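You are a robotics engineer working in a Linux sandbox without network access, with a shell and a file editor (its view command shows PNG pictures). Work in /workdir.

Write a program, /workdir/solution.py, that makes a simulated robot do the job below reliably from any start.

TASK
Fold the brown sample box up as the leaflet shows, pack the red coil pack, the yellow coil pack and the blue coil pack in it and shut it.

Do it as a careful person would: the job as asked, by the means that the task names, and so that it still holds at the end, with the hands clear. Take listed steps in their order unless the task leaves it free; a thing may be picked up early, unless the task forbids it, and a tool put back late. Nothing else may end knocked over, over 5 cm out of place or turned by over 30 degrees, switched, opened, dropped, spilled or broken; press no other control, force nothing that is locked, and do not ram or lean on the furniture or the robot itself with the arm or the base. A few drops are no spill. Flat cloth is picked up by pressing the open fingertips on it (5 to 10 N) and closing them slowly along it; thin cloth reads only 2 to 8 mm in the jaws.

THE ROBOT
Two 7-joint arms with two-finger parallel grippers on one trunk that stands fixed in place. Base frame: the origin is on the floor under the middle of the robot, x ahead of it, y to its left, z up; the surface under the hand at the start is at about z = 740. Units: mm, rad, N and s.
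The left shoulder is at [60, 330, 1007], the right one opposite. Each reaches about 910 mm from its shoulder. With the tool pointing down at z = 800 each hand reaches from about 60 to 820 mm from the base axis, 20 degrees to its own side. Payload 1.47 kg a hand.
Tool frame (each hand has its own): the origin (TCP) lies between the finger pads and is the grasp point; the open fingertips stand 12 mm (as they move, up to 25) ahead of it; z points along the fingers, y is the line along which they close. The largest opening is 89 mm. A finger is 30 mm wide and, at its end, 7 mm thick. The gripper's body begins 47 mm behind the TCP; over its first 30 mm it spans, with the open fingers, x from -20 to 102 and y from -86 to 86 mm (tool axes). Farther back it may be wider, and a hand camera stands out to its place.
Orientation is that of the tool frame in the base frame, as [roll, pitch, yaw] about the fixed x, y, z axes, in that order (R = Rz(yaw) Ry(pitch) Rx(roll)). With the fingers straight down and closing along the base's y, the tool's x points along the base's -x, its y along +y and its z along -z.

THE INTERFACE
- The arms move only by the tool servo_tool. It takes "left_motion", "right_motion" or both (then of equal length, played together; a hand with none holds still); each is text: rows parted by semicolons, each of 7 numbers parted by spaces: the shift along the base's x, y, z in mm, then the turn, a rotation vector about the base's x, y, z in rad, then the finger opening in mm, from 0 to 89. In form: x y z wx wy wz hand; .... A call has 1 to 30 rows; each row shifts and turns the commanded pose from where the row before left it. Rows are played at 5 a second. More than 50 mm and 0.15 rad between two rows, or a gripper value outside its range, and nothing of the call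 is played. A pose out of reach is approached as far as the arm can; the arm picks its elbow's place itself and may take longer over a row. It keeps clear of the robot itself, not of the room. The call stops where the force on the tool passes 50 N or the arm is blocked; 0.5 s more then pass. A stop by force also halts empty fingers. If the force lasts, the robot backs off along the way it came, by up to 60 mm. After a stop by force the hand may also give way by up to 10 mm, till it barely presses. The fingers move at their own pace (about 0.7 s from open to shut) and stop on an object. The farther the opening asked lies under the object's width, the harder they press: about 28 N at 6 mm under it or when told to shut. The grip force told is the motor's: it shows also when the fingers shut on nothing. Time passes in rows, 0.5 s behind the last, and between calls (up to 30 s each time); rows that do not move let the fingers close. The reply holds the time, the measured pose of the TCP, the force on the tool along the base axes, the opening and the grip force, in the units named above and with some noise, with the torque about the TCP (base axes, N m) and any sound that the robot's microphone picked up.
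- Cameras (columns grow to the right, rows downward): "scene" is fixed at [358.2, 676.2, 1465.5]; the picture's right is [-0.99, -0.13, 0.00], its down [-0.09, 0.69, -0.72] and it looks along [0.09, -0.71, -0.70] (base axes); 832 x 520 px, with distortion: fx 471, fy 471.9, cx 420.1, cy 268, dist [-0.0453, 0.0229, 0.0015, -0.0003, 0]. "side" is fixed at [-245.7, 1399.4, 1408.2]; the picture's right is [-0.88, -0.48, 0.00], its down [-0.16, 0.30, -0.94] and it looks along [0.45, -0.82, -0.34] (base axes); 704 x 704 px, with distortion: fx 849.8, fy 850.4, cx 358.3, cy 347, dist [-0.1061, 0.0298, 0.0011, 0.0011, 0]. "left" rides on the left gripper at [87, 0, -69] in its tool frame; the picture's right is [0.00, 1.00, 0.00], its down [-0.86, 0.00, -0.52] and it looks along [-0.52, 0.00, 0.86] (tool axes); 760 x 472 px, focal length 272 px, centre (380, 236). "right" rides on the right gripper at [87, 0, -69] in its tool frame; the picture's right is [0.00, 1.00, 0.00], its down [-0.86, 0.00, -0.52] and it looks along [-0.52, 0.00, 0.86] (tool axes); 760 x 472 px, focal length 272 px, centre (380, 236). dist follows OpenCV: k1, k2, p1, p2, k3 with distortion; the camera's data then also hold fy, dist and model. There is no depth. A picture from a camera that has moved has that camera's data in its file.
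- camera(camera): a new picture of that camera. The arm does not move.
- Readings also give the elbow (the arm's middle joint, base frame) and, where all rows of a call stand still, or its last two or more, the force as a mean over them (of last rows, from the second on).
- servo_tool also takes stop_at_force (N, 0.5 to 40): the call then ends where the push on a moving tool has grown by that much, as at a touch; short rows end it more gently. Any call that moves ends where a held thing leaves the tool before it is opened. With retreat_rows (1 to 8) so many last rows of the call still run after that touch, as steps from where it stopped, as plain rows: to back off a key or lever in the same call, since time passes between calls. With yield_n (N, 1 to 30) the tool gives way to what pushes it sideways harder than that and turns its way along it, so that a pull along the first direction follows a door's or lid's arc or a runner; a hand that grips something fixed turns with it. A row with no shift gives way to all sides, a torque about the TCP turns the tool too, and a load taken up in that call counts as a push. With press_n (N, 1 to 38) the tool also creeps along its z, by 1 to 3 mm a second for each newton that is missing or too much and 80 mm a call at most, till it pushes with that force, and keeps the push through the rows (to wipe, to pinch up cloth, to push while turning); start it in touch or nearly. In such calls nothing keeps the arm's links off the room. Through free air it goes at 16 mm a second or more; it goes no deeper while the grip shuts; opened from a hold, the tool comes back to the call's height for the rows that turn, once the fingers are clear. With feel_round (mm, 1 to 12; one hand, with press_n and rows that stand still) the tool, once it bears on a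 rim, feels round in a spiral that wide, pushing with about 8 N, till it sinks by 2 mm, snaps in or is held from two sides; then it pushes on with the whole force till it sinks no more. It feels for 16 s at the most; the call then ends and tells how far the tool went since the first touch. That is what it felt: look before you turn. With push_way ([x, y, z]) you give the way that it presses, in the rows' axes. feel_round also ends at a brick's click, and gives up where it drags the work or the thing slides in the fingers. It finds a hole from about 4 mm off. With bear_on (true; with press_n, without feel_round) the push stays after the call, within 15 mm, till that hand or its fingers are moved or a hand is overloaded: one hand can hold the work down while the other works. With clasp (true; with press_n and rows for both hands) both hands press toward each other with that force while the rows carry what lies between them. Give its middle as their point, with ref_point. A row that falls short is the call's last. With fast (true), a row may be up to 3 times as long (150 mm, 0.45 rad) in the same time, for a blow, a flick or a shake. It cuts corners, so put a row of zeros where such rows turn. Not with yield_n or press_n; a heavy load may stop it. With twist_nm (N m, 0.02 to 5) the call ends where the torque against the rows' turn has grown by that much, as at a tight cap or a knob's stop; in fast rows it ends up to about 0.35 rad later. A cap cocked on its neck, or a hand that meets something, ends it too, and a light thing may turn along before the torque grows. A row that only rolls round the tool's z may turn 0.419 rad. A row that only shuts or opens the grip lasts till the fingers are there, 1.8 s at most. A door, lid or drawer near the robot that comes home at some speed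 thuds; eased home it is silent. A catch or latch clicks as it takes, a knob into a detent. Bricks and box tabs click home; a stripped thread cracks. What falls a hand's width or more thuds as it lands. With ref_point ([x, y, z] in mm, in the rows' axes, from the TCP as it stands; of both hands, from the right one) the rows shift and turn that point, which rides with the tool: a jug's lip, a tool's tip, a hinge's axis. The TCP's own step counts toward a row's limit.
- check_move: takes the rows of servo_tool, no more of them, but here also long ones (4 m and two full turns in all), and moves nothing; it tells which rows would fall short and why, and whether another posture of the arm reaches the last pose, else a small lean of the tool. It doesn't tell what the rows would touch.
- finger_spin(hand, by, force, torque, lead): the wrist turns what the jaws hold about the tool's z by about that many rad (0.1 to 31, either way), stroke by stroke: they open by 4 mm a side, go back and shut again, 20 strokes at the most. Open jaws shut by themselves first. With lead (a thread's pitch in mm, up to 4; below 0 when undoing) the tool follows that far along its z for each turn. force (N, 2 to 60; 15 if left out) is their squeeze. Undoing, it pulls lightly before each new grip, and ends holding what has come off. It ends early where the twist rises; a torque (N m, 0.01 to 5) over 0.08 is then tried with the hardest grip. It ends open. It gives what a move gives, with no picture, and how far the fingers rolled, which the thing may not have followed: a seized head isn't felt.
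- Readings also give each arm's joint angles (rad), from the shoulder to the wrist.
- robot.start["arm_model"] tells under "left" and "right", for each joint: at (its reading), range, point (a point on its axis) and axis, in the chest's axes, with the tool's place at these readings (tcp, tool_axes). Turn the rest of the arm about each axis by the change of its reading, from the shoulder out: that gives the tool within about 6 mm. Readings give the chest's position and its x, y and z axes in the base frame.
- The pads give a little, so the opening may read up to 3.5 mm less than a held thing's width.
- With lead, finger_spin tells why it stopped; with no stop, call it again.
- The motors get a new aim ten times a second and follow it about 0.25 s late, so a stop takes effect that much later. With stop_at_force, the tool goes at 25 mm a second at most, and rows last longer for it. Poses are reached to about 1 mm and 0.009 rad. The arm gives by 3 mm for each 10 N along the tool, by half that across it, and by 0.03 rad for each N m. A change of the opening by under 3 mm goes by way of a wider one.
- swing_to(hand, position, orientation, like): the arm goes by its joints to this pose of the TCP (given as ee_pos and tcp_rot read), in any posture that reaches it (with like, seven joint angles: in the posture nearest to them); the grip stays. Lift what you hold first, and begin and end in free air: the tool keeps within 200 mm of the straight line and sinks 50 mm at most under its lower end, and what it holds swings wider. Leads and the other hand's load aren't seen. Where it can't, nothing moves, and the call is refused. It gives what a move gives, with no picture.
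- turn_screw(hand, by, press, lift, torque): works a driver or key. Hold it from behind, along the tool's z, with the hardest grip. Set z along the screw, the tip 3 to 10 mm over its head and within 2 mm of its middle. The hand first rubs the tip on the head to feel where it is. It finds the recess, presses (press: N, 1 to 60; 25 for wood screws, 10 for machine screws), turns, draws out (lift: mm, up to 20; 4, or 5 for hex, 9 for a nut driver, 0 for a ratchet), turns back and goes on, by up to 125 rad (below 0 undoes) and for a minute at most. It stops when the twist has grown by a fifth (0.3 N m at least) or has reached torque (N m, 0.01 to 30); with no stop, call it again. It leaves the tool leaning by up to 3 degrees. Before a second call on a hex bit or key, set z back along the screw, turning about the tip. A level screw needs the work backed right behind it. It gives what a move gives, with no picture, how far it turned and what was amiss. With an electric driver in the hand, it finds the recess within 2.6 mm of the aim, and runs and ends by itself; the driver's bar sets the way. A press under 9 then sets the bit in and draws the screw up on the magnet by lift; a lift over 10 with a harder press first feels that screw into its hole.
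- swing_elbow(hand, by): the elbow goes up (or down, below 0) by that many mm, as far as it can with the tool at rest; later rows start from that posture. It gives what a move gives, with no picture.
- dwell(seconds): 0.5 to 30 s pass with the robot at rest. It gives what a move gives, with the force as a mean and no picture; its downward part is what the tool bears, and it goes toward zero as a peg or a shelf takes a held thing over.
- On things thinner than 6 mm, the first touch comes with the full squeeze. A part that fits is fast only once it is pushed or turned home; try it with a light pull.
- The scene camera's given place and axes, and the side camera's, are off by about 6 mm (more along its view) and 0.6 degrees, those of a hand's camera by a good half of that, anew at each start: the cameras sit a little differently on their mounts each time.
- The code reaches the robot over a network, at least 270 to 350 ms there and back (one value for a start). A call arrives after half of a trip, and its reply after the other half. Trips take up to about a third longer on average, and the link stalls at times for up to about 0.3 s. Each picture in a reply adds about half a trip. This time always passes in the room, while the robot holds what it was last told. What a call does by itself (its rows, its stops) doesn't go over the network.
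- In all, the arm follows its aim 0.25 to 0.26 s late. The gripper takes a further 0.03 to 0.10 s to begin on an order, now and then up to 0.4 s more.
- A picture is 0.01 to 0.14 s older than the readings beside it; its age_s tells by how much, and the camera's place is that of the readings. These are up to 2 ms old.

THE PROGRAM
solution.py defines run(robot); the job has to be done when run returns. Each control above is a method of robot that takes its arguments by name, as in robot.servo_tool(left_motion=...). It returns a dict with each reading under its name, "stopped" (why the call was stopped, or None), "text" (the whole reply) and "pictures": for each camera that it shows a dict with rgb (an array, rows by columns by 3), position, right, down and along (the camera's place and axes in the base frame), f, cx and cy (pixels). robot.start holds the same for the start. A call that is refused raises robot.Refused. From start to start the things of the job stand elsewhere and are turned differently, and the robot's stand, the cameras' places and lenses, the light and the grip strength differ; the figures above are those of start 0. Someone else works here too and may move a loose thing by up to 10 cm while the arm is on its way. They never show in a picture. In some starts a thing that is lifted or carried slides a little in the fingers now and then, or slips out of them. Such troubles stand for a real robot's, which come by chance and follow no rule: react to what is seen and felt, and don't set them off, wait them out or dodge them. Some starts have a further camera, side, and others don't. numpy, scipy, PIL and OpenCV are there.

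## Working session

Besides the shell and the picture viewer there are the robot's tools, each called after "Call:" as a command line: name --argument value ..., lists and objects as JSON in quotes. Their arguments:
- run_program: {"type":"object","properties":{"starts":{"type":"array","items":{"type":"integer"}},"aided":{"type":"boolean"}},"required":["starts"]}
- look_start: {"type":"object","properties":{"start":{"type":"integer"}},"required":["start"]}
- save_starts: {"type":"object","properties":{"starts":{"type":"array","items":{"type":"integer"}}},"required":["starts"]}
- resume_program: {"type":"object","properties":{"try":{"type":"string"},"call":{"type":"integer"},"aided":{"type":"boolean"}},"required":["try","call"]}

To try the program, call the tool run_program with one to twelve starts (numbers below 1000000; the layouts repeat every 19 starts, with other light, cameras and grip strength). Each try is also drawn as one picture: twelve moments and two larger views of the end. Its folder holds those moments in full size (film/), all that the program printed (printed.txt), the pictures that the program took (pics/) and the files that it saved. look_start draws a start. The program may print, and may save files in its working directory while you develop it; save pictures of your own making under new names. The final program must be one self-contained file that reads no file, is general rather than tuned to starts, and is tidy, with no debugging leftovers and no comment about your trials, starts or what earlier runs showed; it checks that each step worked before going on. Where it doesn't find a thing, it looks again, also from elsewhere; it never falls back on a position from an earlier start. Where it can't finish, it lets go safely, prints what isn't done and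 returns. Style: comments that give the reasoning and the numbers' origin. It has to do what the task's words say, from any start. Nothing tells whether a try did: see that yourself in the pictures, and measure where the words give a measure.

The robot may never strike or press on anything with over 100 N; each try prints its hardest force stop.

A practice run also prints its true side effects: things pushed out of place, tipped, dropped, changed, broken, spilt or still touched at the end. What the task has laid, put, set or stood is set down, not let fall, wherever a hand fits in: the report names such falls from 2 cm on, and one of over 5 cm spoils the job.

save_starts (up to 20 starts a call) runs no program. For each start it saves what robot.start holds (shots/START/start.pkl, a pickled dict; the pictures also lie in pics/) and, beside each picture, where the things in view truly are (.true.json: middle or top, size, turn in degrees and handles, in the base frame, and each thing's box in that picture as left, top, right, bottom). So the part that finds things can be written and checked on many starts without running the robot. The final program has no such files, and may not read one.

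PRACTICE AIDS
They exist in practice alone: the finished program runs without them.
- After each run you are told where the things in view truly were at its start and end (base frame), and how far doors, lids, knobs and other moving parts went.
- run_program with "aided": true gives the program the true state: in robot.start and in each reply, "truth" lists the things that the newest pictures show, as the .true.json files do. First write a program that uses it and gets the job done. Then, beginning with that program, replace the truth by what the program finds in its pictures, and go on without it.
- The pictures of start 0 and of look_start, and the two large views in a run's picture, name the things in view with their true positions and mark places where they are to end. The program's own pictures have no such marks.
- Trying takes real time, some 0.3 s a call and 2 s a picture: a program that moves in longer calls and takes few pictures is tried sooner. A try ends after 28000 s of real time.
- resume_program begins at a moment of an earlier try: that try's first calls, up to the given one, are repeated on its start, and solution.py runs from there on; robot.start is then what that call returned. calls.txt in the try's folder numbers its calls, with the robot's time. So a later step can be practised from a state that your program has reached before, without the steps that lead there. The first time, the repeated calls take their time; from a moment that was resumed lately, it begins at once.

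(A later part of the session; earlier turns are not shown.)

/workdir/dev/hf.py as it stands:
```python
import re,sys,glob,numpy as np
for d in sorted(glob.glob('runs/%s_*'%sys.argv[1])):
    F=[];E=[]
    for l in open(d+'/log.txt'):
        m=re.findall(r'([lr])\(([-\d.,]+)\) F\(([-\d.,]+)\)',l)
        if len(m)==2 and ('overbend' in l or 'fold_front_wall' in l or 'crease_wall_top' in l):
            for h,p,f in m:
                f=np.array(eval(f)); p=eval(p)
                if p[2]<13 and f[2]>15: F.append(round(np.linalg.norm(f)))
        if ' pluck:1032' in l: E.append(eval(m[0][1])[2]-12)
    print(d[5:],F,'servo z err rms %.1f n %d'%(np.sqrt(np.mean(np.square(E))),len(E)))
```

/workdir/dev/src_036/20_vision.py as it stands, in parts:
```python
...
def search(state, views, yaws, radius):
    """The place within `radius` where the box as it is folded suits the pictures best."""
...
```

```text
truly, parts that move: brown sample box right side turns from 90 (shut) to 0 (open) degrees: 0 at the start, 0 to 144.9 on the way, 89.6 at the end; brown sample box right front ear turns from 90 (shut) to 0 (open) degrees: -0 at the start, -24.3 to 138.1 on the way, 89.6 at the end; brown sample box front wall turns from 90 (shut) to 0 (open) degrees: -0 at the start, -0.1 to 90.8 on the way, 89.4 at the end; brown sample box wall top turns from 90 (shut) to 0 (open) degrees: -0 at the start, -0 to 97.7 on the way, 86.3 at the end; brown sample box inner wall turns from 90 (shut) to 0 (open) degrees: 0 at the start, 0 to 109.1 on the way, 92.8 at the end; brown sample box right back ear turns from 90 (shut) to 0 (open) degrees: 0 at the start, -24.2 to 138.9 on the way, 89.4 at the end; brown sample box back wall turns from 90 (shut) to 0 (open) degrees: -0 at the start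, -0 to 90.5 on the way, 87.6 at the end; brown sample box left side turns from 90 (shut) to 0 (open) degrees: 0 at the start, 0 to 157.5 on the way, 89.6 at the end
The box is folded, packed and shut.
t=970

start 205: the program ran to its end; ended at 980 s after 459 calls; force stops 0; side effects: none; picture: runs/037_start205/film.png
truly, at the start (base frame, mm): brown sample box middle [527.0, 97.0, 741.0], turned -11.0 degrees; red coil pack middle [497.0, -170.0, 757.0], turned -165.0 degrees; brown sample box inside top [527.0, 98.0, 743.0], turned -11.0 degrees; yellow coil pack middle [512.0, -234.0, 757.0], turned -170.0 degrees; blue coil pack middle [526.0, -299.0, 757.0], turned -166.0 degrees; sample board middle [512.0, -234.0, 743.0], turned -167.0 degrees; brown sample box left side middle [418.0, 118.0, 741.0], turned to 0.0 degrees (shut 90.0, open 0.0); brown sample box front wall middle [505.0, -17.0, 741.0], turned to -0.0 degrees (shut 90.0, open 0.0); brown sample box inner wall middle [495.0, -70.0, 741.0], turned to 0.0 degrees (shut 90.0, open 0.0); brown sample box left front ear middle [396.0, 2.0, 741.0], turned to -0.0 degrees (shut 90.0, open 0.0); brown sample box wall top middle [500.0, -44.0, 741.0], turned to -0.0 degrees (shut 90.0, open 0.0); brown sample box back wall middle [549.0, 210.0, 741.0], turned to -0.0 degrees (shut 90.0, open 0.0); brown sample box left back ear middle [440.0, 231.0, 741.0], turned to 0.0 degrees (shut 90.0, open 0.0); brown sample box right side middle [636.0, 76.0, 741.0], turned to 0.0 degrees (shut 90.0, open 0.0); brown sample box right front ear middle [613.0, -40.0, 741.0], turned to -0.0 degrees (shut 90.0, open 0.0); brown sample box right back ear middle [657.0, 189.0, 741.0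], turned to 0.0 degrees (shut 90.0, open 0.0)
truly, at the end (base frame, mm): brown sample box middle [477.0, 122.0, 741.0], turned -1.0 degrees; red coil pack middle [528.0, 124.0, 754.0], turned 89.0 degrees; brown sample box inside top [477.0, 124.0, 743.0], turned -1.0 degrees; yellow coil pack middle [479.0, 129.0, 754.0], turned 89.0 degrees; blue coil pack middle [431.0, 130.0, 754.0], turned 89.0 degrees; brown sample box wall top middle [475.0, 33.0, 790.0], turned to 84.7 degrees (shut 90.0, open 0.0); brown sample box front wall middle [475.0, 30.0, 766.0], turned to 89.4 degrees (shut 90.0, open 0.0); brown sample box inner wall middle [475.0, 37.0, 766.0], turned to 94.4 degrees (shut 90.0, open 0.0); brown sample box lid flap middle [475.0, 41.0, 763.0], turned to 86.6 degrees (shut 90.0, open 0.0); brown sample box right front ear middle [532.0, 32.0, 766.0], turned to 89.6 degrees (shut 90.0, open 0.0); brown sample box left front ear middle [418.0, 35.0, 766.0], turned to 89.6 degrees (shut 90.0, open 0.0); brown sample box lid middle [477.0, 128.0, 786.0], turned to 93.4 degrees (shut 90.0, open 0.0); brown sample box right lid wing middle [560.0, 124.0, 767.0], turned to 87.8 degrees (shut 90.0, open 0.0); brown sample box right side middle [564.0, 120.0, 766.0], turned to 89.5 degrees (shut 90.0, open 0.0); brown sample box left lid wing middle [395.0, 127.0, 767.0], turned to 88.5 degrees (shut 90.0, open 0.0); brown sample box left side middle [390.0, 124.0, 766.0], turned to 89.5 degrees (shut 90.0, open 0.0)
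truly, parts that move: brown sample box left side turns from 90 (shut) to 0 (open) degrees: 0 at the start, 0 to 156.4 on the way, 89.5 at the end; brown sample box front wall turns from 90 (shut) to 0 (open) degrees: -0 at the start, -0.1 to 90.6 on the way, 89.4 at the end; brown sample box inner wall turns from 90 (shut) to 0 (open) degrees: 0 at the start, 0 to 109.3 on the way, 94.4 at the end; brown sample box left front ear turns from 90 (shut) to 0 (open) degrees: -0 at the start, -64.4 to 136.8 on the way, 89.6 at the end; brown sample box wall top turns from 90 (shut) to 0 (open) degrees: -0 at the start, -0 to 97.5 on the way, 84.7 at the end; brown sample box back wall turns from 90 (shut) to 0 (open) degrees: -0 at the start, -0 to 90.5 on the way, 88.8 at the end; brown sample box left back ear turns from 90 (shut) to 0 (open) degrees: 0 at the start, -64.4 to 134.7 on the way, 89.5 at the end; brown sample box right side turns from 90 (shut) to 0 (open) degrees: 0 at the start, 0 to 144.5 on the way, 89.5 at the end
The box is folded, packed and shut.
t=978

start 206: the program ran to its end; ended at 965 s after 463 calls; force stops 0; side effects: none; picture: runs/037_start206/film.png
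truly, at the start (base frame, mm): brown sample box middle [411.0, 236.0, 741.0], turned -30.0 degrees; red coil pack middle [518.0, -118.0, 757.0], turned 161.0 degrees; brown sample box inside top [411.0, 238.0, 743.0], turned -30.0 degrees; yellow coil pack middle [495.0, -180.0, 757.0], turned 156.0 degrees; blue coil pack middle [471.0, -242.0, 757.0], turned 160.0 degrees; brown sample box right side middle [506.0, 181.0, 741.0], turned to 0.0 degrees (shut 90.0, open 0.0); brown sample box back wall middle [468.0, 336.0, 741.0], turned to -0.0 degrees (shut 90.0, open 0.0); brown sample box right back ear middle [564.0, 281.0, 741.0], turned to 0.0 degrees (shut 90.0, open 0.0); sample board middle [495.0, -180.0, 743.0], turned 159.0 degrees; brown sample box front wall middle [353.0, 136.0, 741.0], turned to -0.0 degrees (shut 90.0, open 0.0); brown sample box right front ear middle [447.0, 79.0, 741.0], turned to -0.0 degrees (shut 90.0, open 0.0); brown sample box left side middle [315.0, 291.0, 741.0], turned to 0.0 degrees (shut 90.0, open 0.0); brown sample box left back ear middle [373.0, 391.0, 741.0], turned to 0.0 degrees (shut 90.0, open 0.0); brown sample box wall top middle [339.0, 112.0, 741.0], turned to -0.0 degrees (shut 90.0, open 0.0); brown sample box lid middle [524.0, 432.0, 741.0], turned to 0.0 degrees (shut 90.0, open 0.0); brown sample box right lid wing middle [613.0, 384.0, 741.0], turned to 0.0 degrees (shut 90.0, open 0.0)
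truly, at the end (base frame, mm): brown sample box middle [430.0, 153.0, 741.0], turned -1.0 degrees; red coil pack middle [477.0, 158.0, 754.0], turned 89.0 degrees; brown sample box inside top [430.0, 155.0, 743.0], turned -1.0 degrees; yellow coil pack middle [430.0, 159.0, 754.0], turned 89.0 degrees; blue coil pack middle [383.0, 160.0, 754.0], turned 89.0 degrees; brown sample box wall top middle [428.0, 65.0, 790.0], turned to 87.1 degrees (shut 90.0, open 0.0); brown sample box front wall middle [428.0, 62.0, 766.0], turned to 89.4 degrees (shut 90.0, open 0.0); brown sample box inner wall middle [428.0, 69.0, 766.0], turned to 92.0 degrees (shut 90.0, open 0.0); brown sample box lid flap middle [428.0, 73.0, 763.0], turned to 85.8 degrees (shut 90.0, open 0.0); brown sample box right front ear middle [486.0, 64.0, 766.0], turned to 89.6 degrees (shut 90.0, open 0.0); brown sample box left front ear middle [371.0, 66.0, 766.0], turned to 89.6 degrees (shut 90.0, open 0.0); brown sample box lid middle [430.0, 160.0, 786.0], turned to 94.0 degrees (shut 90.0, open 0.0); brown sample box right side middle [517.0, 152.0, 766.0], turned to 89.5 degrees (shut 90.0, open 0.0); brown sample box right lid wing middle [513.0, 156.0, 767.0], turned to 87.8 degrees (shut 90.0, open 0.0); brown sample box left lid wing middle [347.0, 159.0, 767.0], turned to 88.2 degrees (shut 90.0, open 0.0); brown sample box left side middle [343.0, 155.0, 766.0], turned to 89.5 degrees (shut 90.0, open 0.0)
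truly, parts that move: brown sample box right side turns from 90 (shut) to 0 (open) degrees: 0 at the start, 0 to 146.5 on the way, 89.5 at the end; brown sample box back wall turns from 90 (shut) to 0 (open) degrees: -0 at the start, -0.1 to 90.5 on the way, 88.2 at the end; brown sample box right back ear turns from 90 (shut) to 0 (open) degrees: 0 at the start, -27.9 to 138.2 on the way, 89.5 at the end; brown sample box front wall turns from 90 (shut) to 0 (open) degrees: -0 at the start, -0.1 to 90.6 on the way, 89.4 at the end; brown sample box right front ear turns from 90 (shut) to 0 (open) degrees: -0 at the start, -27.9 to 138.6 on the way, 89.6 at the end; brown sample box left side turns from 90 (shut) to 0 (open) degrees: 0 at the start, 0 to 154.7 on the way, 89.5 at the end; brown sample box left back ear turns from 90 (shut) to 0 (open) degrees: 0 at the start, -58.8 to 137.6 on the way, 89.5 at the end; brown sample box wall top turns from 90 (shut) to 0 (open) degrees: -0 at the start, -0 to 98 on the way, 87.1 at the end
The box is folded, packed and shut.
t=963

start 207: the program ran to its end; ended at 1031 s after 506 calls; force stops 0; side effects: none; picture: runs/037_start207/film.png
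truly, at the start (base frame, mm): brown sample box middle [491.0, 174.0, 741.0], turned 13.0 degrees; red coil pack middle [553.0, -221.0, 757.0], turned 72.0 degrees; brown sample box inside top [491.0, 175.0, 743.0], turned 13.0 degrees; yellow coil pack middle [491.0, -198.0, 757.0], turned 67.0 degrees; blue coil pack middle [429.0, -176.0, 757.0], turned 71.0 degrees; sample board middle [491.0, -198.0, 743.0], turned 70.0 degrees; brown sample box left side middle [384.0, 148.0, 741.0], turned to 0.0 degrees (shut 90.0, open 0.0); brown sample box left front ear middle [411.0, 34.0, 741.0], turned to -0.0 degrees (shut 90.0, open 0.0); brown sample box front wall middle [518.0, 61.0, 741.0], turned to -0.0 degrees (shut 90.0, open 0.0); brown sample box wall top middle [525.0, 34.0, 741.0], turned to -0.0 degrees (shut 90.0, open 0.0); brown sample box left back ear middle [357.0, 260.0, 741.0], turned to 0.0 degrees (shut 90.0, open 0.0); brown sample box back wall middle [464.0, 286.0, 741.0], turned to -0.0 degrees (shut 90.0, open 0.0); brown sample box inner wall middle [531.0, 8.0, 741.0], turned to 0.0 degrees (shut 90.0, open 0.0); brown sample box right side middle [599.0, 199.0, 741.0], turned to 0.0 degrees (shut 90.0, open 0.0); brown sample box right front ear middle [626.0, 85.0, 741.0], turned to -0.0 degrees (shut 90.0, open 0.0); brown sample box right back ear middle [572.0, 311.0, 741.0], turned to 0.0 degrees (shut 90.0, open 0.0)
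truly, at the end (base frame, mm): brown sample box middle [425.0, 147.0, 741.0], turned 0.0 degrees; red coil pack middle [472.0, 153.0, 754.0], turned 90.0 degrees; brown sample box inside top [425.0, 149.0, 743.0], turned 0.0 degrees; yellow coil pack middle [430.0, 154.0, 754.0], turned 90.0 degrees; blue coil pack middle [378.0, 155.0, 754.0], turned 90.0 degrees; brown sample box wall top middle [425.0, 59.0, 790.0], turned to 87.5 degrees (shut 90.0, open 0.0); brown sample box front wall middle [425.0, 55.0, 766.0], turned to 89.4 degrees (shut 90.0, open 0.0); brown sample box inner wall middle [425.0, 62.0, 766.0], turned to 91.7 degrees (shut 90.0, open 0.0); brown sample box lid flap middle [425.0, 66.0, 763.0], turned to 86.6 degrees (shut 90.0, open 0.0); brown sample box right front ear middle [483.0, 59.0, 766.0], turned to 89.6 degrees (shut 90.0, open 0.0); brown sample box left front ear middle [368.0, 58.0, 766.0], turned to 89.6 degrees (shut 90.0, open 0.0); brown sample box lid middle [425.0, 153.0, 786.0], turned to 93.4 degrees (shut 90.0, open 0.0); brown sample box right lid wing middle [508.0, 151.0, 767.0], turned to 87.8 degrees (shut 90.0, open 0.0); brown sample box right side middle [512.0, 148.0, 766.0], turned to 89.5 degrees (shut 90.0, open 0.0); brown sample box left lid wing middle [342.0, 150.0, 767.0], turned to 87.8 degrees (shut 90.0, open 0.0); brown sample box left side middle [338.0, 147.0, 766.0], turned to 89.5 degrees (shut 90.0, open 0.0)
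truly, parts that move: brown sample box left side turns from 90 (shut) to 0 (open) degrees: 0 at the start, 0 to 153.9 on the way, 89.5 at the end; brown sample box left front ear turns from 90 (shut) to 0 (open) degrees: -0 at the start, -56 to 140.1 on the way, 89.6 at the end; brown sample box front wall turns from 90 (shut) to 0 (open) degrees: -0 at the start, -0.1 to 90.6 on the way, 89.4 at the end; brown sample box wall top turns from 90 (shut) to 0 (open) degrees: -0 at the start, -0 to 98.1 on the way, 87.5 at the end; brown sample box left back ear turns from 90 (shut) to 0 (open) degrees: 0 at the start, -56 to 137.2 on the way, 89.7 at the end; brown sample box back wall turns from 90 (shut) to 0 (open) degrees: -0 at the start, -0 to 90.5 on the way, 88.8 at the end; brown sample box inner wall turns from 90 (shut) to 0 (open) degrees: 0 at the start, 0 to 109.1 on the way, 91.7 at the end; brown sample box right side turns from 90 (shut) to 0 (open) degrees: 0 at the start, 0 to 146.6 on the way, 89.5 at the end
The box is folded, packed and shut.
t=1029

start 208: the program ran to its end; ended at 1071 s after 510 calls; force stops 1, the hardest at 62 N; side effects: none; picture: runs/037_start208/film.png
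truly, at the start (base frame, mm): brown sample box middle [370.0, 82.0, 741.0], turned -18.0 degrees; red coil pack middle [347.0, -223.0, 757.0], turned -160.0 degrees; brown sample box inside top [370.0, 84.0, 743.0], turned -18.0 degrees; yellow coil pack middle [367.0, -286.0, 757.0], turned -165.0 degrees; blue coil pack middle [388.0, -349.0, 757.0], turned -161.0 degrees; sample board middle [367.0, -286.0, 743.0], turned -162.0 degrees; box leaflet middle [693.0, 91.0, 873.0], turned -90.0 degrees; brown sample box right side middle [475.0, 47.0, 741.0], turned to 0.0 degrees (shut 90.0, open 0.0); brown sample box right front ear middle [437.0, -64.0, 741.0], turned to -0.0 degrees (shut 90.0, open 0.0); brown sample box right back ear middle [511.0, 157.0, 741.0], turned to 0.0 degrees (shut 90.0, open 0.0); brown sample box inner wall middle [316.0, -79.0, 741.0], turned to 0.0 degrees (shut 90.0, open 0.0); brown sample box front wall middle [333.0, -28.0, 741.0], turned to -0.0 degrees (shut 90.0, open 0.0); brown sample box wall top middle [324.0, -53.0, 741.0], turned to -0.0 degrees (shut 90.0, open 0.0); brown sample box back wall middle [406.0, 192.0, 741.0], turned to -0.0 degrees (shut 90.0, open 0.0); brown sample box right lid wing middle [538.0, 268.0, 741.0], turned to 0.0 degrees (shut 90.0, open 0.0); brown sample box left side middle [265.0, 117.0, 741.0], turned to 0.0 degrees (shut 90.0, open 0.0)
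truly, at the end (base frame, mm): brown sample box middle [398.0, 127.0, 741.0], turned -1.0 degrees; red coil pack middle [444.0, 129.0, 754.0], turned 89.0 degrees; brown sample box inside top [398.0, 129.0, 743.0], turned -1.0 degrees; yellow coil pack middle [404.0, 131.0, 754.0], turned 88.0 degrees; blue coil pack middle [351.0, 135.0, 754.0], turned -91.0 degrees; brown sample box wall top middle [397.0, 38.0, 790.0], turned to 86.2 degrees (shut 90.0, open 0.0); brown sample box front wall middle [397.0, 35.0, 766.0], turned to 89.4 degrees (shut 90.0, open 0.0); brown sample box inner wall middle [397.0, 42.0, 766.0], turned to 93.0 degrees (shut 90.0, open 0.0); brown sample box lid flap middle [397.0, 47.0, 763.0], turned to 85.0 degrees (shut 90.0, open 0.0); brown sample box left front ear middle [339.0, 40.0, 766.0], turned to 89.6 degrees (shut 90.0, open 0.0); brown sample box right front ear middle [454.0, 37.0, 766.0], turned to 89.6 degrees (shut 90.0, open 0.0); brown sample box lid middle [399.0, 134.0, 786.0], turned to 94.7 degrees (shut 90.0, open 0.0); brown sample box left side middle [312.0, 129.0, 766.0], turned to 89.8 degrees (shut 90.0, open 0.0); brown sample box left lid wing middle [316.0, 133.0, 767.0], turned to 88.4 degrees (shut 90.0, open 0.0); brown sample box right side middle [485.0, 125.0, 766.0], turned to 89.6 degrees (shut 90.0, open 0.0); brown sample box right lid wing middle [480.0, 130.0, 767.0], turned to 90.8 degrees (shut 90.0, open 0.0)
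truly, parts that move: brown sample box right side turns from 90 (shut) to 0 (open) degrees: 0 at the start, 0 to 146.6 on the way, 89.6 at the end; brown sample box right front ear turns from 90 (shut) to 0 (open) degrees: -0 at the start, -27.9 to 137.6 on the way, 89.6 at the end; brown sample box right back ear turns from 90 (shut) to 0 (open) degrees: 0 at the start, -27.9 to 138.5 on the way, 89.4 at the end; brown sample box inner wall turns from 90 (shut) to 0 (open) degrees: 0 at the start, 0 to 109.5 on the way, 93 at the end; brown sample box front wall turns from 90 (shut) to 0 (open) degrees: -0 at the start, -0.1 to 90.6 on the way, 89.4 at the end; brown sample box wall top turns from 90 (shut) to 0 (open) degrees: -0 at the start, -0 to 97.6 on the way, 86.2 at the end; brown sample box back wall turns from 90 (shut) to 0 (open) degrees: -0 at the start, -0 to 90.5 on the way, 87.5 at the end; brown sample box right lid wing turns from 90 (shut) to 0 (open) degrees: 0 at the start, 0 to 153.4 on the way, 90.8 at the end
Could not fold the sides up: the hand ran against something.
The box is folded, packed and shut.
t=1070

start 209: the program ran to its end; ended at 968 s after 460 calls; force stops 0; side effects: none; picture: runs/037_start209/film.png
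truly, at the start (base frame, mm): brown sample box middle [401.0, 11.0, 741.0], turned -7.0 degrees; red coil pack middle [563.0, -335.0, 757.0], turned 69.0 degrees; brown sample box inside top [401.0, 13.0, 743.0], turned -7.0 degrees; yellow coil pack middle [503.0, -309.0, 757.0], turned 64.0 degrees; blue coil pack middle [442.0, -282.0, 757.0], turned 68.0 degrees; sample board middle [503.0, -309.0, 743.0], turned 67.0 degrees; brown sample box back wall middle [415.0, 126.0, 741.0], turned to -0.0 degrees (shut 90.0, open 0.0); brown sample box left side middle [291.0, 25.0, 741.0], turned to 0.0 degrees (shut 90.0, open 0.0); brown sample box left back ear middle [305.0, 139.0, 741.0], turned to 0.0 degrees (shut 90.0, open 0.0); brown sample box right side middle [511.0, -2.0, 741.0], turned to 0.0 degrees (shut 90.0, open 0.0); brown sample box right back ear middle [525.0, 112.0, 741.0], turned to 0.0 degrees (shut 90.0, open 0.0); brown sample box front wall middle [386.0, -104.0, 741.0], turned to -0.0 degrees (shut 90.0, open 0.0); brown sample box inner wall middle [380.0, -157.0, 741.0], turned to 0.0 degrees (shut 90.0, open 0.0); brown sample box left front ear middle [276.0, -91.0, 741.0], turned to -0.0 degrees (shut 90.0, open 0.0); brown sample box wall top middle [383.0, -131.0, 741.0], turned to -0.0 degrees (shut 90.0, open 0.0); brown sample box lid middle [429.0, 236.0, 741.0], turned to 0.0 degrees (shut 90.0, open 0.0)
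truly, at the end (base frame, mm): brown sample box middle [425.0, 149.0, 741.0], turned -4.0 degrees; red coil pack middle [472.0, 152.0, 754.0], turned 86.0 degrees; brown sample box inside top [425.0, 151.0, 743.0], turned -4.0 degrees; yellow coil pack middle [426.0, 156.0, 754.0], turned 86.0 degrees; blue coil pack middle [379.0, 157.0, 754.0], turned 86.0 degrees; brown sample box wall top middle [419.0, 61.0, 790.0], turned to 86.0 degrees (shut 90.0, open 0.0); brown sample box front wall middle [419.0, 57.0, 766.0], turned to 89.4 degrees (shut 90.0, open 0.0); brown sample box inner wall middle [420.0, 65.0, 766.0], turned to 93.1 degrees (shut 90.0, open 0.0); brown sample box lid flap middle [420.0, 69.0, 763.0], turned to 85.0 degrees (shut 90.0, open 0.0); brown sample box right front ear middle [477.0, 57.0, 766.0], turned to 89.6 degrees (shut 90.0, open 0.0); brown sample box left front ear middle [362.0, 64.0, 766.0], turned to 89.6 degrees (shut 90.0, open 0.0); brown sample box lid middle [425.0, 156.0, 786.0], turned to 94.7 degrees (shut 90.0, open 0.0); brown sample box right side middle [511.0, 143.0, 766.0], turned to 89.6 degrees (shut 90.0, open 0.0); brown sample box left side middle [338.0, 155.0, 766.0], turned to 89.6 degrees (shut 90.0, open 0.0); brown sample box right lid wing middle [508.0, 148.0, 767.0], turned to 87.8 degrees (shut 90.0, open 0.0); brown sample box left lid wing middle [343.0, 159.0, 767.0], turned to 88.0 degrees (shut 90.0, open 0.0)
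truly, parts that move: brown sample box back wall turns from 90 (shut) to 0 (open) degrees: -0 at the start, -0 to 90.5 on the way, 87.5 at the end; brown sample box left side turns from 90 (shut) to 0 (open) degrees: 0 at the start, 0 to 156.5 on the way, 89.6 at the end; brown sample box left back ear turns from 90 (shut) to 0 (open) degrees: 0 at the start, -64.4 to 137 on the way, 89.4 at the end; brown sample box right side turns from 90 (shut) to 0 (open) degrees: 0 at the start, 0 to 146 on the way, 89.6 at the end; brown sample box right back ear turns from 90 (shut) to 0 (open) degrees: 0 at the start, -27.4 to 138.2 on the way, 89.4 at the end; brown sample box front wall turns from 90 (shut) to 0 (open) degrees: -0 at the start, -0.1 to 90.7 on the way, 89.4 at the end; brown sample box inner wall turns from 90 (shut) to 0 (open) degrees: 0 at the start, 0 to 109.9 on the way, 93.1 at the end; brown sample box left front ear turns from 90 (shut) to 0 (open) degrees: -0 at the start, -64.5 to 137.4 on the way, 89.6 at the end
The box is folded, packed and shut.
t=966

start 210: the program ran to its end; ended at 957 s after 458 calls; force stops 0; side effects: none; picture: runs/037_start210/film.png
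truly, at the start (base frame, mm): brown sample box middle [414.0, 152.0, 741.0], turned -31.0 degrees; red coil pack middle [448.0, -169.0, 757.0], turned -85.0 degrees; brown sample box inside top [415.0, 154.0, 743.0], turned -31.0 degrees; yellow coil pack middle [514.0, -166.0, 757.0], turned -90.0 degrees; blue coil pack middle [580.0, -162.0, 757.0], turned -86.0 degrees; brown sample box right side middle [509.0, 95.0, 741.0], turned to 0.0 degrees (shut 90.0, open 0.0); brown sample box back wall middle [474.0, 251.0, 741.0], turned to -0.0 degrees (shut 90.0, open 0.0); brown sample box front wall middle [355.0, 53.0, 741.0], turned to -0.0 degrees (shut 90.0, open 0.0); brown sample box right back ear middle [569.0, 194.0, 741.0], turned to 0.0 degrees (shut 90.0, open 0.0); brown sample box right front ear middle [449.0, -6.0, 741.0], turned to -0.0 degrees (shut 90.0, open 0.0); brown sample box left side middle [320.0, 209.0, 741.0], turned to 0.0 degrees (shut 90.0, open 0.0); brown sample box wall top middle [341.0, 29.0, 741.0], turned to -0.0 degrees (shut 90.0, open 0.0); sample board middle [514.0, -166.0, 743.0], turned -87.0 degrees; brown sample box inner wall middle [327.0, 6.0, 741.0], turned to 0.0 degrees (shut 90.0, open 0.0); brown sample box left back ear middle [379.0, 308.0, 741.0], turned to 0.0 degrees (shut 90.0, open 0.0); brown sample box left front ear middle [259.0, 108.0, 741.0], turned to -0.0 degrees (shut 90.0, open 0.0)
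truly, at the end (base frame, mm): brown sample box middle [423.0, 150.0, 741.0], turned 0.0 degrees; red coil pack middle [475.0, 155.0, 754.0], turned -91.0 degrees; brown sample box inside top [423.0, 152.0, 743.0], turned 0.0 degrees; yellow coil pack middle [422.0, 156.0, 754.0], turned -91.0 degrees; blue coil pack middle [377.0, 155.0, 754.0], turned -90.0 degrees; brown sample box wall top middle [422.0, 61.0, 790.0], turned to 87.4 degrees (shut 90.0, open 0.0); brown sample box front wall middle [422.0, 58.0, 766.0], turned to 89.4 degrees (shut 90.0, open 0.0); brown sample box inner wall middle [422.0, 65.0, 766.0], turned to 91.8 degrees (shut 90.0, open 0.0); brown sample box lid flap middle [422.0, 70.0, 763.0], turned to 85.1 degrees (shut 90.0, open 0.0); brown sample box left front ear middle [365.0, 62.0, 766.0], turned to 89.6 degrees (shut 90.0, open 0.0); brown sample box right front ear middle [480.0, 61.0, 766.0], turned to 89.6 degrees (shut 90.0, open 0.0); brown sample box lid middle [423.0, 157.0, 786.0], turned to 94.6 degrees (shut 90.0, open 0.0); brown sample box left side middle [336.0, 150.0, 766.0], turned to 89.6 degrees (shut 90.0, open 0.0); brown sample box right side middle [509.0, 150.0, 766.0], turned to 89.6 degrees (shut 90.0, open 0.0); brown sample box left lid wing middle [340.0, 155.0, 767.0], turned to 87.8 degrees (shut 90.0, open 0.0); brown sample box right lid wing middle [505.0, 154.0, 767.0], turned to 87.8 degrees (shut 90.0, open 0.0)
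truly, parts that move: brown sample box right side turns from 90 (shut) to 0 (open) degrees: 0 at the start, 0 to 146.6 on the way, 89.6 at the end; brown sample box back wall turns from 90 (shut) to 0 (open) degrees: -0 at the start, -0 to 90.5 on the way, 87.5 at the end; brown sample box front wall turns from 90 (shut) to 0 (open) degrees: -0 at the start, -0.1 to 90.7 on the way, 89.4 at the end; brown sample box right back ear turns from 90 (shut) to 0 (open) degrees: 0 at the start, -27.9 to 139.2 on the way, 89.5 at the end; brown sample box right front ear turns from 90 (shut) to 0 (open) degrees: -0 at the start, -27.9 to 138.5 on the way, 89.6 at the end; brown sample box left side turns from 90 (shut) to 0 (open) degrees: 0 at the start, 0 to 155.9 on the way, 89.6 at the end; brown sample box wall top turns from 90 (shut) to 0 (open) degrees: -0 at the start, -0 to 98.4 on the way, 87.4 at the end; brown sample box inner wall turns from 90 (shut) to 0 (open) degrees: 0 at the start, 0 to 109.1 on the way, 91.8 at the end
The box is folded, packed and shut.
t=956

start 211: the program ran to its end; ended at 940 s after 457 calls; force stops 0; side effects: none; picture: runs/037_start211/film.png
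truly, at the start (base frame, mm): brown sample box middle [420.0, 192.0, 741.0], turned 15.0 degrees; red coil pack middle [555.0, -222.0, 757.0], turned 71.0 degrees; brown sample box inside top [419.0, 194.0, 743.0], turned 15.0 degrees; yellow coil pack middle [493.0, -198.0, 757.0], turned 66.0 degrees; blue coil pack middle [431.0, -175.0, 757.0], turned 70.0 degrees; brown sample box front wall middle [449.0, 80.0, 741.0], turned to -0.0 degrees (shut 90.0, open 0.0); brown sample box wall top middle [456.0, 54.0, 741.0], turned to -0.0 degrees (shut 90.0, open 0.0); brown sample box right side middle [527.0, 221.0, 741.0], turned to 0.0 degrees (shut 90.0, open 0.0); brown sample box inner wall middle [463.0, 28.0, 741.0], turned to 0.0 degrees (shut 90.0, open 0.0); brown sample box right front ear middle [556.0, 107.0, 741.0], turned to -0.0 degrees (shut 90.0, open 0.0); brown sample box left side middle [313.0, 164.0, 741.0], turned to 0.0 degrees (shut 90.0, open 0.0); brown sample box left front ear middle [343.0, 51.0, 741.0], turned to -0.0 degrees (shut 90.0, open 0.0); brown sample box back wall middle [390.0, 304.0, 741.0], turned to -0.0 degrees (shut 90.0, open 0.0); box leaflet middle [718.0, 156.0, 873.0], turned -84.0 degrees; sample board middle [493.0, -198.0, 743.0], turned 69.0 degrees; brown sample box right back ear middle [497.0, 332.0, 741.0], turned to 0.0 degrees (shut 90.0, open 0.0)
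truly, at the end (base frame, mm): brown sample box middle [408.0, 127.0, 741.0], turned 0.0 degrees; red coil pack middle [455.0, 134.0, 754.0], turned 90.0 degrees; brown sample box inside top [408.0, 129.0, 743.0], turned 0.0 degrees; yellow coil pack middle [414.0, 134.0, 754.0], turned 90.0 degrees; blue coil pack middle [362.0, 133.0, 754.0], turned 90.0 degrees; brown sample box wall top middle [408.0, 39.0, 790.0], turned to 86.9 degrees (shut 90.0, open 0.0); brown sample box front wall middle [408.0, 35.0, 766.0], turned to 89.4 degrees (shut 90.0, open 0.0); brown sample box inner wall middle [408.0, 42.0, 766.0], turned to 92.2 degrees (shut 90.0, open 0.0); brown sample box lid flap middle [408.0, 47.0, 763.0], turned to 86.0 degrees (shut 90.0, open 0.0); brown sample box right front ear middle [466.0, 39.0, 766.0], turned to 89.6 degrees (shut 90.0, open 0.0); brown sample box left front ear middle [351.0, 39.0, 766.0], turned to 89.6 degrees (shut 90.0, open 0.0); brown sample box lid middle [408.0, 134.0, 786.0], turned to 93.9 degrees (shut 90.0, open 0.0); brown sample box right lid wing middle [491.0, 131.0, 767.0], turned to 87.8 degrees (shut 90.0, open 0.0); brown sample box right side middle [495.0, 127.0, 766.0], turned to 89.5 degrees (shut 90.0, open 0.0); brown sample box left lid wing middle [326.0, 131.0, 767.0], turned to 87.9 degrees (shut 90.0, open 0.0); brown sample box left side middle [322.0, 127.0, 766.0], turned to 89.8 degrees (shut 90.0, open 0.0)
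truly, parts that move: brown sample box front wall turns from 90 (shut) to 0 (open) degrees: -0 at the start, -0.1 to 90.6 on the way, 89.4 at the end; brown sample box wall top turns from 90 (shut) to 0 (open) degrees: -0 at the start, -0 to 97.9 on the way, 86.9 at the end; brown sample box right side turns from 90 (shut) to 0 (open) degrees: 0 at the start, 0 to 145.3 on the way, 89.5 at the end; brown sample box inner wall turns from 90 (shut) to 0 (open) degrees: 0 at the start, 0 to 109.4 on the way, 92.2 at the end; brown sample box right front ear turns from 90 (shut) to 0 (open) degrees: -0 at the start, -25.4 to 136.4 on the way, 89.6 at the end; brown sample box left side turns from 90 (shut) to 0 (open) degrees: 0 at the start, 0 to 156.3 on the way, 89.8 at the end; brown sample box left front ear turns from 90 (shut) to 0 (open) degrees: -0 at the start, -64 to 138 on the way, 89.6 at the end; brown sample box back wall turns from 90 (shut) to 0 (open) degrees: -0 at the start, -0 to 90.5 on the way, 88.3 at the end
The box is folded, packed and shut.
t=938
```

```bash
cd /workdir && cp -r src dev/src_037; grep -B9 -A1 FAILED runs/037_start208/log.txt | sed -e 's/J\[[^]]*\]//g' | cut -c1-210; grep -h "MOVED" runs/037_*/log.txt | awk '{$1="";$2="";print}' | tr '\n' ';' | cut -c1-1500; echo; python3 dev/hf.py 037 >/dev/null; cat dev/sum.py | head -30; python3 dev/sum.py 037
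```

```text
  87 t178 inspect:821 r(-0.3,-88.2,115.6) F(-0.3,-0.0,0.2) o50  |  
LOOK 88 t178 r (381.7 125.7 -1.5) (175, 2)  ls=0.1 | 
  89 t180 pluck:1036 r(-97.4,-31.1,93.5) F(0.2,-0.3,0.5) o89  |  
  90 t182 pluck:1037 r(-96.7,-30.5,14.7) F(-0.2,0.8,0.5) o89  |  
  91 t183 pluck:1037 r(-94.6,-35.8,14.6) F(-0.3,-0.2,-0.2) o89  |  
  92 t184 pluck:1037 r(-94.6,-36.2,14.1) F(0.4,0.6,0.5) o89  |  
  93 t187 pluck:1038 r(-93.4,-37.1,2.1) F(0.8,-1.4,1.6) o89  |  
  94 t188 pluck:1043 r(-90.1,-36.7,2.4) F(-4.5,0.5,5.1) o89  |  
  95 t190 rise:1032 r(-84.4,-37.8,2.3) F(0.5,-1.3,1.7) o89  |  ! stopped in row 4 (left hand): the force on the tool passed its limit at 62 N (the readings are from after the stop); the commanded pose is now th
FAILED the hand ran against something
  96 t192 let_go:955 r(-88.1,-37.3,60.6) F(-0.2,0.2,-0.3) o89  |  
  red False [1. 2. 2. 1. 2. 2.];  yellow False [2. 2. 2. 2. 2. 2.];  blue False [1. 2. 2. 1. 2. 2.];  red False [1. 2. 2. 2. 2. 2.];  yellow False [2. 2. 2. 2. 2. 2.];  blue False [2. 2. 2. 2. 2. 2.];  red False [2. 2. 2. 2. 1. 2.];  yellow False [2. 1. 2. 2. 1. 2.];  blue False [2. 1. 1. 1. 1. 1.];  red False [2. 2. 2. 2. 2. 2.];  yellow False [1. 1. 1. 1. 2. 2.];  blue False [1. 1. 1. 1. 1. 1.];  red False [2. 2. 1. 3. 2. 2.];  yellow False [2. 2. 2. 2. 2. 2.];  blue False [2. 2. 2. 2. 2. 2.];  red False [2. 2. 2. 2. 2. 2.];  yellow False [1. 2. 2. 1. 1. 1.];  blue False [2. 2. 2. 1. 2. 1.];  blue False [1. 1. 1. 1. 1. 1.];  blue False [2. 2. 2. 2. 2. 1.];  red False [2. 2. 1. 1. 1. 2.];  yellow False [1. 1. 1. 1. 1. 2.];  blue False [1. 1. 1. 1. 1. 1.];  red False [1. 1. 2. 1. 2. 2.];  yellow False [1. 2. 2. 1. 2. 2.];  blue False [1. 1. 1. 1. 1. 2.];  red False [1. 2. 2. 1. 2. 1.];  yellow False [1. 1. 1. 1. 1. 1.];  blue False [2. 2. 2.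 2. 2. 1.];  red False [2. 2. 2. 2. 2. 2.];  yellow False [1. 2. 2. 1. 2. 2.];  blue False [2. 2. 1. 1. 2. 1.];

# python3 dev/sum.py RUNPREFIX : near-failures of each try
import sys,glob,re
for d in sorted(glob.glob('/workdir/runs/'+sys.argv[1]+'*')):
    L=open(d+'/log.txt').read().split('\n'); print('==',d.split('/')[-1],[l for l in L if l.startswith('END')])
    meas=[]; worst=[]; big=[]
    for l in L:
        if l.startswith(('FAILED','Traceback','LOOK FAILED')): print('  ',l[:150])
        m=re.match(r'LOOK (\d+) t\d+ (\w+) \((.*?)\) \((\d+), (\d+)\) (err u(\S+) v(\S+) yaw\S+)? ?(.*?) ?\| ?(.*)',l)
        if m:
            tr=dict(x.split('=') for x in m[10].split()); a={'rw':'rlw','lw':'llw','flap':'lf'}
            for x in m[9].split():
                k,v=x.split('='); t=tr.get(a.get(k,k))
                if abs(float(v))>3 or t: meas.append('%s%.0f%s'%(k,float(v),'(%s)'%t if t and abs(float(t)-float(v))>3 else ''))
            if int(m[5])>0.2*int(m[4]) or int(m[4])<90 or (m[7] and max(abs(float(m[7])),abs(float(m[8])))>2.6): worst.append('%s%s:%s/%s,%s,%s'%(m[1],m[2],m[4],m[5],m[7],m[8]))
        m=re.match(r'  (\d+) t\d+ (\w+):\d+ (.*)',l)
        if m:
            if '! ' in l and not re.search('changed by as much|heard: click|pressed|bears|press',l): big.append('%s %s %s'%(m[1],m[2],l.split('! ')[1][:70]))
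            F=[sum(float(x)**2 for x in f.split(','))**.5 for f in re.findall(r'F\((.*?)\)',l)]
            if F and max(F)>38: big.append('%s %s F%.0f'%(m[1],m[2],max(F)))
    print('   ',' '.join(meas)); print('    weak looks:',' '.join(worst))
    for b in big: print('    ',b)
== 037_start201 ['END t=970 ']
    rs24 rs86 rfe-13 ls21 ls82 lfe-32 rs87 rfe90 ls91 lfe90 iw10 fw13 iw14 fw43 fw89 lbe-31 rbe-13 rs91 rbe89 ls91 lbe87 floor37 rw24 rw87 lw21 lw89 flap-4 flap18 flap66 floor37 bw34 bw35 bw35 bw48 lid30 bw88 lid89
    weak looks: 
     459 shut_lid stopped in row 3 (left hand): the held thing left the tool; the comman
== 037_start203 ['END t=974 ']
    rs21 rs83 rfe-12 ls22 ls86 lfe-32 rs87 rfe89 ls91 lfe88 iw12 fw13 iw17 fw42 fw89 lbe-32 rbe-12 rs91 rbe90 ls91 lbe87 floor37 rw21 rw86 lw20 lw88 flap-4 flap18 flap69 floor36 bw33 bw35 bw35 bw49 lid29 bw88 lid90
    weak looks: 
     175 turn_inner_wall_down stopped in row 3 (right hand): the held thing left the tool; the comma
     177 turn_inner_wall_down stopped in row 3 (right hand): the held thing left the tool; the comma
     454 shut_lid stopped in row 3 (left hand): the held thing left the tool; the comman
== 037_start204 ['END t=970 ']
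    rs22 rs83 rfe-10 ls21 ls86 lfe-37 rs86 rfe91 ls90 lfe91 iw11 fw12 iw16 fw44 fw89 lbe-37 rbe-10 rs90 rbe90 ls91 lbe87 floor36 rw22 rw87 lw20 lw89 flap-4 flap19 flap66 floor36 bw33 bw35 bw35 bw50 lid29 bw87 lid91
    weak looks: 
     178 turn_inner_wall_down stopped in row 3 (right hand): the held thing left the tool; the comma
     180 pinch_inner_wall stopped in row 3 (right hand): the held thing left the tool; the comma
     454 shut_lid stopped in row 3 (left hand): the held thing left the tool; the comman
== 037_start205 ['END t=978 ']
    rs21 rs85 rfe-10 ls21 ls90 lfe-35 rs86 rfe90 ls92 lfe88 iw11 fw12 iw17 fw42 fw89 lbe-35 rbe-9 rs91 rbe86 ls90 lbe86 floor36 rw22 rw87 lw22 lw90 flap-3 flap18 flap68 floor36 bw33 bw35 bw35 bw49 lid30 bw88 lid89
    weak looks: 
     180 turn_inner_wall_down stopped in row 3 (right hand): the held thing left the tool; the comma
     181 turn_inner_wall_down stopped in row 1 (right hand): the held thing left the tool; the comma
== 037_start206 ['END t=963 ']
    rs23 rs87 rfe-13 ls23 ls86 lfe-31 rs87 rfe91 ls89 lfe90 iw11 fw13 iw16 fw44 fw90 lbe-30 rbe-12 rs91 rbe90 ls91 lbe86 floor36 rw22 rw88 lw21 lw89 flap-3 flap18 flap68 floor36 bw34 bw34 bw34 bw49 lid31 bw89 lid89
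    weak looks: 
     175 turn_inner_wall_down stopped in row 3 (right hand): the held thing left the tool; the comma
     177 turn_inner_wall_down stopped in row 3 (right hand): the held thing left the tool; the comma
     179 turn_inner_wall_down stopped in row 3 (right hand): the held thing left the tool; the comma
     457 shut_lid stopped in row 3 (left hand): the held thing left the tool; the comman
== 037_start207 ['END t=1029 ']
    rs22 rs85 rfe-13 ls24 ls84 lfe-29 rs88 rfe90 ls90 lfe89 iw11 fw12 iw17 fw44 fw90 lbe-30 rbe-12 rs91 rbe88 ls91 lbe86 floor36 rw19 rw87 lw18 lw88 flap19 flap67 floor36 bw34 bw35 bw35 bw49 lid29 bw90 lid87
    weak looks: 292l:85/0,None,None 314l:83/0,None,None 316l:86/0,None,None 327l:82/0,None,None
     188 turn_inner_wall_down stopped in row 3 (right hand): the held thing left the tool; the comma
     190 turn_inner_wall_down stopped in row 3 (right hand): the held thing left the tool; the comma
     200 pinch_inner_wall stopped in row 4 (right hand): the held thing left the tool; the comma
     425 unwind stopped in row 1 (right hand): the held thing left the tool; the comma
     438 put_in stopped in row 4 (right hand): the held thing left the tool; the comma
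     500 shut_lid stopped in row 3 (left hand): the held thing left the tool; the comman
== 037_start208 ['END t=1070 ']
   FAILED the hand ran against something
    rs22 rs86 rfe-12 rs86 ls19 ls90 lfe-39 rs87 rfe89 ls90 lfe88 fw3 iw9 fw12 iw14 fw43 fw89 lbe-38 rbe-12 rs91 rbe86 ls91 lbe86 floor36 rw20 rw84 rw92 lw22 lw90 flap-4 flap16 flap69 floor36 bw33 bw34 bw34 bw49 lid30 bw89 lid90
    weak looks: 
     95 rise stopped in row 4 (left hand): the force on the tool passed its limit a
     218 turn_inner_wall_down stopped in row 3 (right hand): the held thing left the tool; the comma
     219 turn_inner_wall_down stopped in row 1 (right hand): the held thing left the tool; the comma
     221 turn_inner_wall_down stopped in row 3 (right hand): the held thing left the tool; the comma
== 037_start209 ['END t=966 ']
    rs22 rs84 rfe-12 ls22 ls83 lfe-34 rs87 rfe89 ls89 lfe88 iw13 fw12 iw18 fw40 fw89 lbe-34 rbe-12 rs91 rbe90 ls91 lbe87 floor37 rw22 rw86 lw22 lw89 flap-4 flap19 flap67 floor36 bw34 bw36 bw36 bw49 lid30 bw87 lid91
    weak looks: 
     182 turn_inner_wall_down stopped in row 3 (right hand): the held thing left the tool; the comma
== 037_start210 ['END t=956 ']
    rs22 rs85 rfe-13 ls22 ls83 lfe-34 rs87 rfe90 ls90 lfe90 iw10 fw12 iw15 fw42 fw89 lbe-33 rbe-12 rs91 rbe89 ls91 lbe86 floor37 rw23 rw86 lw20 lw89 flap-4 flap19 flap67 floor37 bw34 bw35 bw35 bw49 lid30 bw88 lid90
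    weak looks: 
     173 turn_inner_wall_down stopped in row 3 (right hand): the held thing left the tool; the comma
     452 shut_lid stopped in row 3 (left hand): the held thing left the tool; the comman
== 037_start211 ['END t=938 ']
    rs22 rs85 rfe-11 ls21 ls85 lfe-35 rs87 rfe93 ls91 lfe89 fw3 iw9 fw12 iw13 fw44 fw89 lbe-34 rbe-10 rs91 rbe90 ls91 lbe88 floor36 rw22 rw87 lw20 lw89 flap17 flap70 floor36 bw34 bw36 bw36 bw49 lid29 bw90 lid88
    weak looks: 
     178 turn_inner_wall_down stopped in row 3 (right hand): the held thing left the tool; the comma
     180 turn_inner_wall_down stopped in row 3 (right hand): the held thing left the tool; the comma
numpy/_core/fromnumeric.py:3860: RuntimeWarning: Mean of empty slice.
  return _methods._mean(a, axis=axis, dtype=dtype,
numpy/_core/_methods.py:144: RuntimeWarning: invalid value encountered in scalar divide
  ret = ret.dtype.type(ret / rcount)
```

```bash
cd /workdir && awk '/^  41[6-9] /,/^  46[0-9] /' runs/037_start207/log.txt | sed -e 's/J\[[^]]*\]//g' | cut -c1-150 | head -62
```

```text
  417 t845 measure_pack:1365 r(1.2,-322.1,125.7) F(0.2,0.5,-0.7) o70  |  
PACK 418 right blue (429 -174 251) z768 lean 0 0 local [   1. -320.] w34 m1.4 None
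  419 t848 pick:1400 r(2.8,-320.6,42.3) F(0.2,-0.5,-0.5) o46  |  
  420 t849 pick:1400 r(1.4,-320.1,42.4) F(-0.8,0.5,0.4) o46  |  
MOVED? 421 blue False [2. 2. 2. 1. 2. 1.]
  422 t852 pick:1404 r(0.0,-319.3,18.8) F(-0.3,0.0,1.0) o46  |  
  423 t853 pick:1405 r(0.0,-319.3,17.9) F(-0.1,0.5,0.4) o34  |  
  424 t855 put_in:1437 r(-0.4,-319.8,80.3) F(0.5,-0.6,-1.2) o0  |  
  425 t856 unwind:928 r(3.4,-318.5,83.7) F(-0.3,0.5,1.8) o0  |  ! stopped in row 1 (right hand): the held thing left the tool; the commanded pose is n
  426 t858 unwind:928 r(-3.2,-321.3,197.4) F(-0.0,-0.6,0.0) o0  |  
  427 t859 travel:936 r(-5.2,-380.4,276.0) F(-0.5,-0.4,0.2) o89  |  
PACK 428 right blue (425 -172 252) z768 lean 0 0 local [  -3. -317.] w34 m2.3 None
PACK 429 scene blue (424 -172 251) z768 lean 0 0 local [  -4. -318.] w34 m3.9 None
  430 t863 measure_pack:1365 r(-7.3,-319.1,122.9) F(0.2,-0.2,-0.6) o70  |  
PACK 431 right blue (425 -172 253) z768 lean 0 0 local [  -2. -318.] w34 m1.4 None
  432 t865 pick:1400 r(-7.3,-319.5,40.3) F(0.3,-0.9,-0.2) o46  |  
  433 t866 pick:1400 r(-2.5,-317.3,41.5) F(-1.5,-0.2,0.0) o46  |  
  434 t868 pick:1400 r(-2.1,-318.2,41.4) F(0.3,0.5,0.5) o46  |  
MOVED? 435 blue False [1. 1. 1. 1. 1. 1.]
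  436 t870 pick:1404 r(-1.7,-317.6,19.6) F(-0.4,0.4,-0.3) o46  |  
  437 t872 pick:1405 r(-1.9,-317.7,18.5) F(-0.5,-0.4,-0.3) o34  |  
  438 t874 put_in:1437 r(-1.5,-317.9,79.2) F(0.0,0.8,0.3) o0  |  ! stopped in row 4 (right hand): the held thing left the tool; the commanded pose is 
  439 t876 put_in:1437 r(-1.6,-317.9,79.2) F(0.7,-0.1,-0.6) o0  |  
  440 t878 unwind:928 r(-0.9,-317.8,199.3) F(0.4,-0.1,0.9) o0  |  
  441 t880 travel:936 r(-2.3,-376.6,279.7) F(-0.5,-0.7,0.1) o89  |  
PACK 442 right blue (422 -171 252) z768 lean 0 0 local [  -6. -317.] w34 m2.5 None
PACK 443 scene blue (421 -172 251) z768 lean 0 0 local [  -7. -318.] w34 m3.9 None
  444 t883 measure_pack:1365 r(-6.4,-315.5,125.6) F(0.8,-0.4,0.3) o70  |  
PACK 445 right blue (422 -172 252) z768 lean 0 0 local [  -6. -318.] w34 m1.5 None
  446 t886 pick:1400 r(-5.4,-316.1,42.4) F(0.4,0.6,1.6) o46  |  
  447 t887 pick:1400 r(-6.2,-319.1,43.0) F(-0.3,0.2,0.6) o46  |  
  448 t888 pick:1400 r(-6.7,-317.6,41.3) F(-0.4,0.1,-0.9) o46  |  
MOVED? 449 blue False [2. 2. 2. 2. 2. 1.]
  450 t891 pick:1404 r(-7.7,-319.5,18.3) F(-0.6,0.4,0.0) o46  |  
  451 t893 pick:1405 r(-7.8,-319.5,17.3) F(0.3,-0.2,0.1) o34  |  
  452 t895 put_in:1437 r(-7.5,-319.5,79.5) F(0.4,0.4,0.0) o34  |  
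  453 t896 put_in:1437 r(-7.6,-319.5,79.1) F(0.4,-0.2,-0.9) o34  |  
  454 t900 put_in:1437 r(-48.4,4.2,78.3) F(-0.1,-1.0,-0.7) o34  |  
LOOK 456 t900 lr (424.6 145.8 0.7) (178, 0)   | 
  457 t903 put_in:1440 r(-48.2,4.0,78.3) F(0.6,0.4,-1.0) o34  |  
  458 t904 put_in:1440 r(-48.7,5.2,67.9) F(0.0,0.5,0.4) o34  |  
  459 t908 put_in:1441 r(-47.2,5.1,15.3) F(-0.4,-0.5,-0.5) o34  |  
  460 t910 put_in:1447 r(-47.3,5.0,16.0) F(0.5,0.2,-0.1) o41  |  
```

```bash
cd /workdir && cat > dev/sl.py <<'EOF'
import re,sys,glob
for d in sorted(sum((glob.glob('runs/%s_*'%a) for a in sys.argv[1:]),[])):
    L=[l for l in open(d+'/log.txt') if re.search(' (pick|put_in):',l)]; out=[]
    P=[(re.search(r' (pick|put_in):',l)[1],eval(re.search(r'r\(([-\d.,]+)\)',l)[1]),int(re.search(r' o(-?\d+)',l)[1]),'stopped' in l) for l in L]
    for i,(k,p,o,s) in enumerate(P):
        if k=='pick' and i+1<len(P) and P[i+1][0]=='put_in': g=p[2]
        if k=='put_in' and o>37 and P[i-1][2]<=37: out.append('%.1f%s u%.0f'%(P[i-1][1][2]-(g-3),'!' if P[i-1][3] else '',P[i-1][1][0]))
        if k=='put_in' and o<5 and P[i-1][2]>5: out.append('LOST')
    print(d[5:],out)
EOF
python3 dev/sl.py 034 036 037; ls runs/037_start207/pics | tail -32 | tr '\n' ' '
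```

```text
034_start44 ['0.5 u46', '2.0! u1', '1.5! u-46']
034_start47 ['0.7 u47', '0.2! u-1', '1.5! u-48']
034_start51 ['1.3 u47', '1.4! u0', '1.5! u-46']
034_start52 ['0.0 u46', '1.5! u-0', '1.7! u-47']
034_start54 ['0.7 u46', '2.4! u-1', '3.6! u-44']
034_start56 ['0.3 u49', '0.3! u2', '0.5 u-48']
036_start101 ['0.2 u47', '1.3! u-0', '1.1! u-47']
036_start102 ['0.0 u46', '4.2! u1', '0.2! u-47']
036_start103 ['0.3 u50', '1.8 u-1', '4.9! u-47']
036_start104 ['0.5 u48', '0.9! u1', '0.0 u-49']
036_start105 ['0.0 u46', '1.3! u1', '0.3! u-47']
036_start106 ['1.2 u48', '0.2! u-1', '3.2! u-45']
036_start107 ['0.1! u47', '0.5! u0', '1.4! u-46']
036_start108 ['-0.0! u48', '0.3! u-2', '1.7! u-47']
037_start201 ['0.0 u49', '1.5 u2', '2.4! u-51']
037_start203 ['0.4 u47', '2.6! u-0', '-0.1 u-48']
037_start204 ['0.6 u46', '2.6! u-0', '2.5! u-47']
037_start205 ['0.0 u48', '0.1 u-2', '1.8! u-47']
037_start206 ['0.0 u46', '0.6! u-1', '0.7! u-47']
037_start207 ['0.0 u46', '2.8! u1', 'LOST', 'LOST', '1.0 u-47']
037_start208 ['-0.1! u46', '1.3! u0', '0.1! u-48']
037_start209 ['0.9 u46', '1.4! u0', '3.2! u-46']
037_start210 ['0.0 u47', '-0.2 u-0', '0.8! u-46']
037_start211 ['-0.0 u46', '0.9! u0', '0.1! u-47']
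492_right.json 492_right.png 496_right.json 496_right.png 502_left.json 502_left.png 503_right.json 503_right.png 510_right.json 510_right.png 512_scene.json 512_scene.png 513_left.json 513_left.png 514_right.json 514_right.png 516_left.json 516_left.png 517_right.json 517_right.png 531_scene.json 531_scene.png 532_left.json 532_left.png 533_right.json 533_right.png 552_scene.json 552_scene.png 553_left.json 553_left.png 554_right.json 554_right.png 
```

```bash
cd /workdir && ls runs/037_start207/pics | grep png | tail -40 | tr '\n' ' '; python3 - <<'EOF'
import cv2,numpy as np
a=cv2.imread('runs/037_start207/pics/503_right.png'); b=cv2.imread('runs/037_start207/pics/496_right.png')
cv2.imwrite('pics/m.png',np.vstack([cv2.resize(x[100:472,130:630],None,fx=2,fy=2) for x in (a,b)]))
EOF
```

```text
414_right.png 415_scene.png 417_right.png 421_right.png 427_left.png 428_right.png 435_right.png 438_right.png 439_scene.png 441_right.png 445_right.png 451_left.png 452_right.png 459_right.png 462_right.png 463_scene.png 465_right.png 468_right.png 475_right.png 476_scene.png 478_right.png 482_right.png 489_right.png 490_scene.png 492_right.png 496_right.png 502_left.png 503_right.png 510_right.png 512_scene.png 513_left.png 514_right.png 516_left.png 517_right.png 531_scene.png 532_left.png 533_right.png 552_scene.png 553_left.png 554_right.png 
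```

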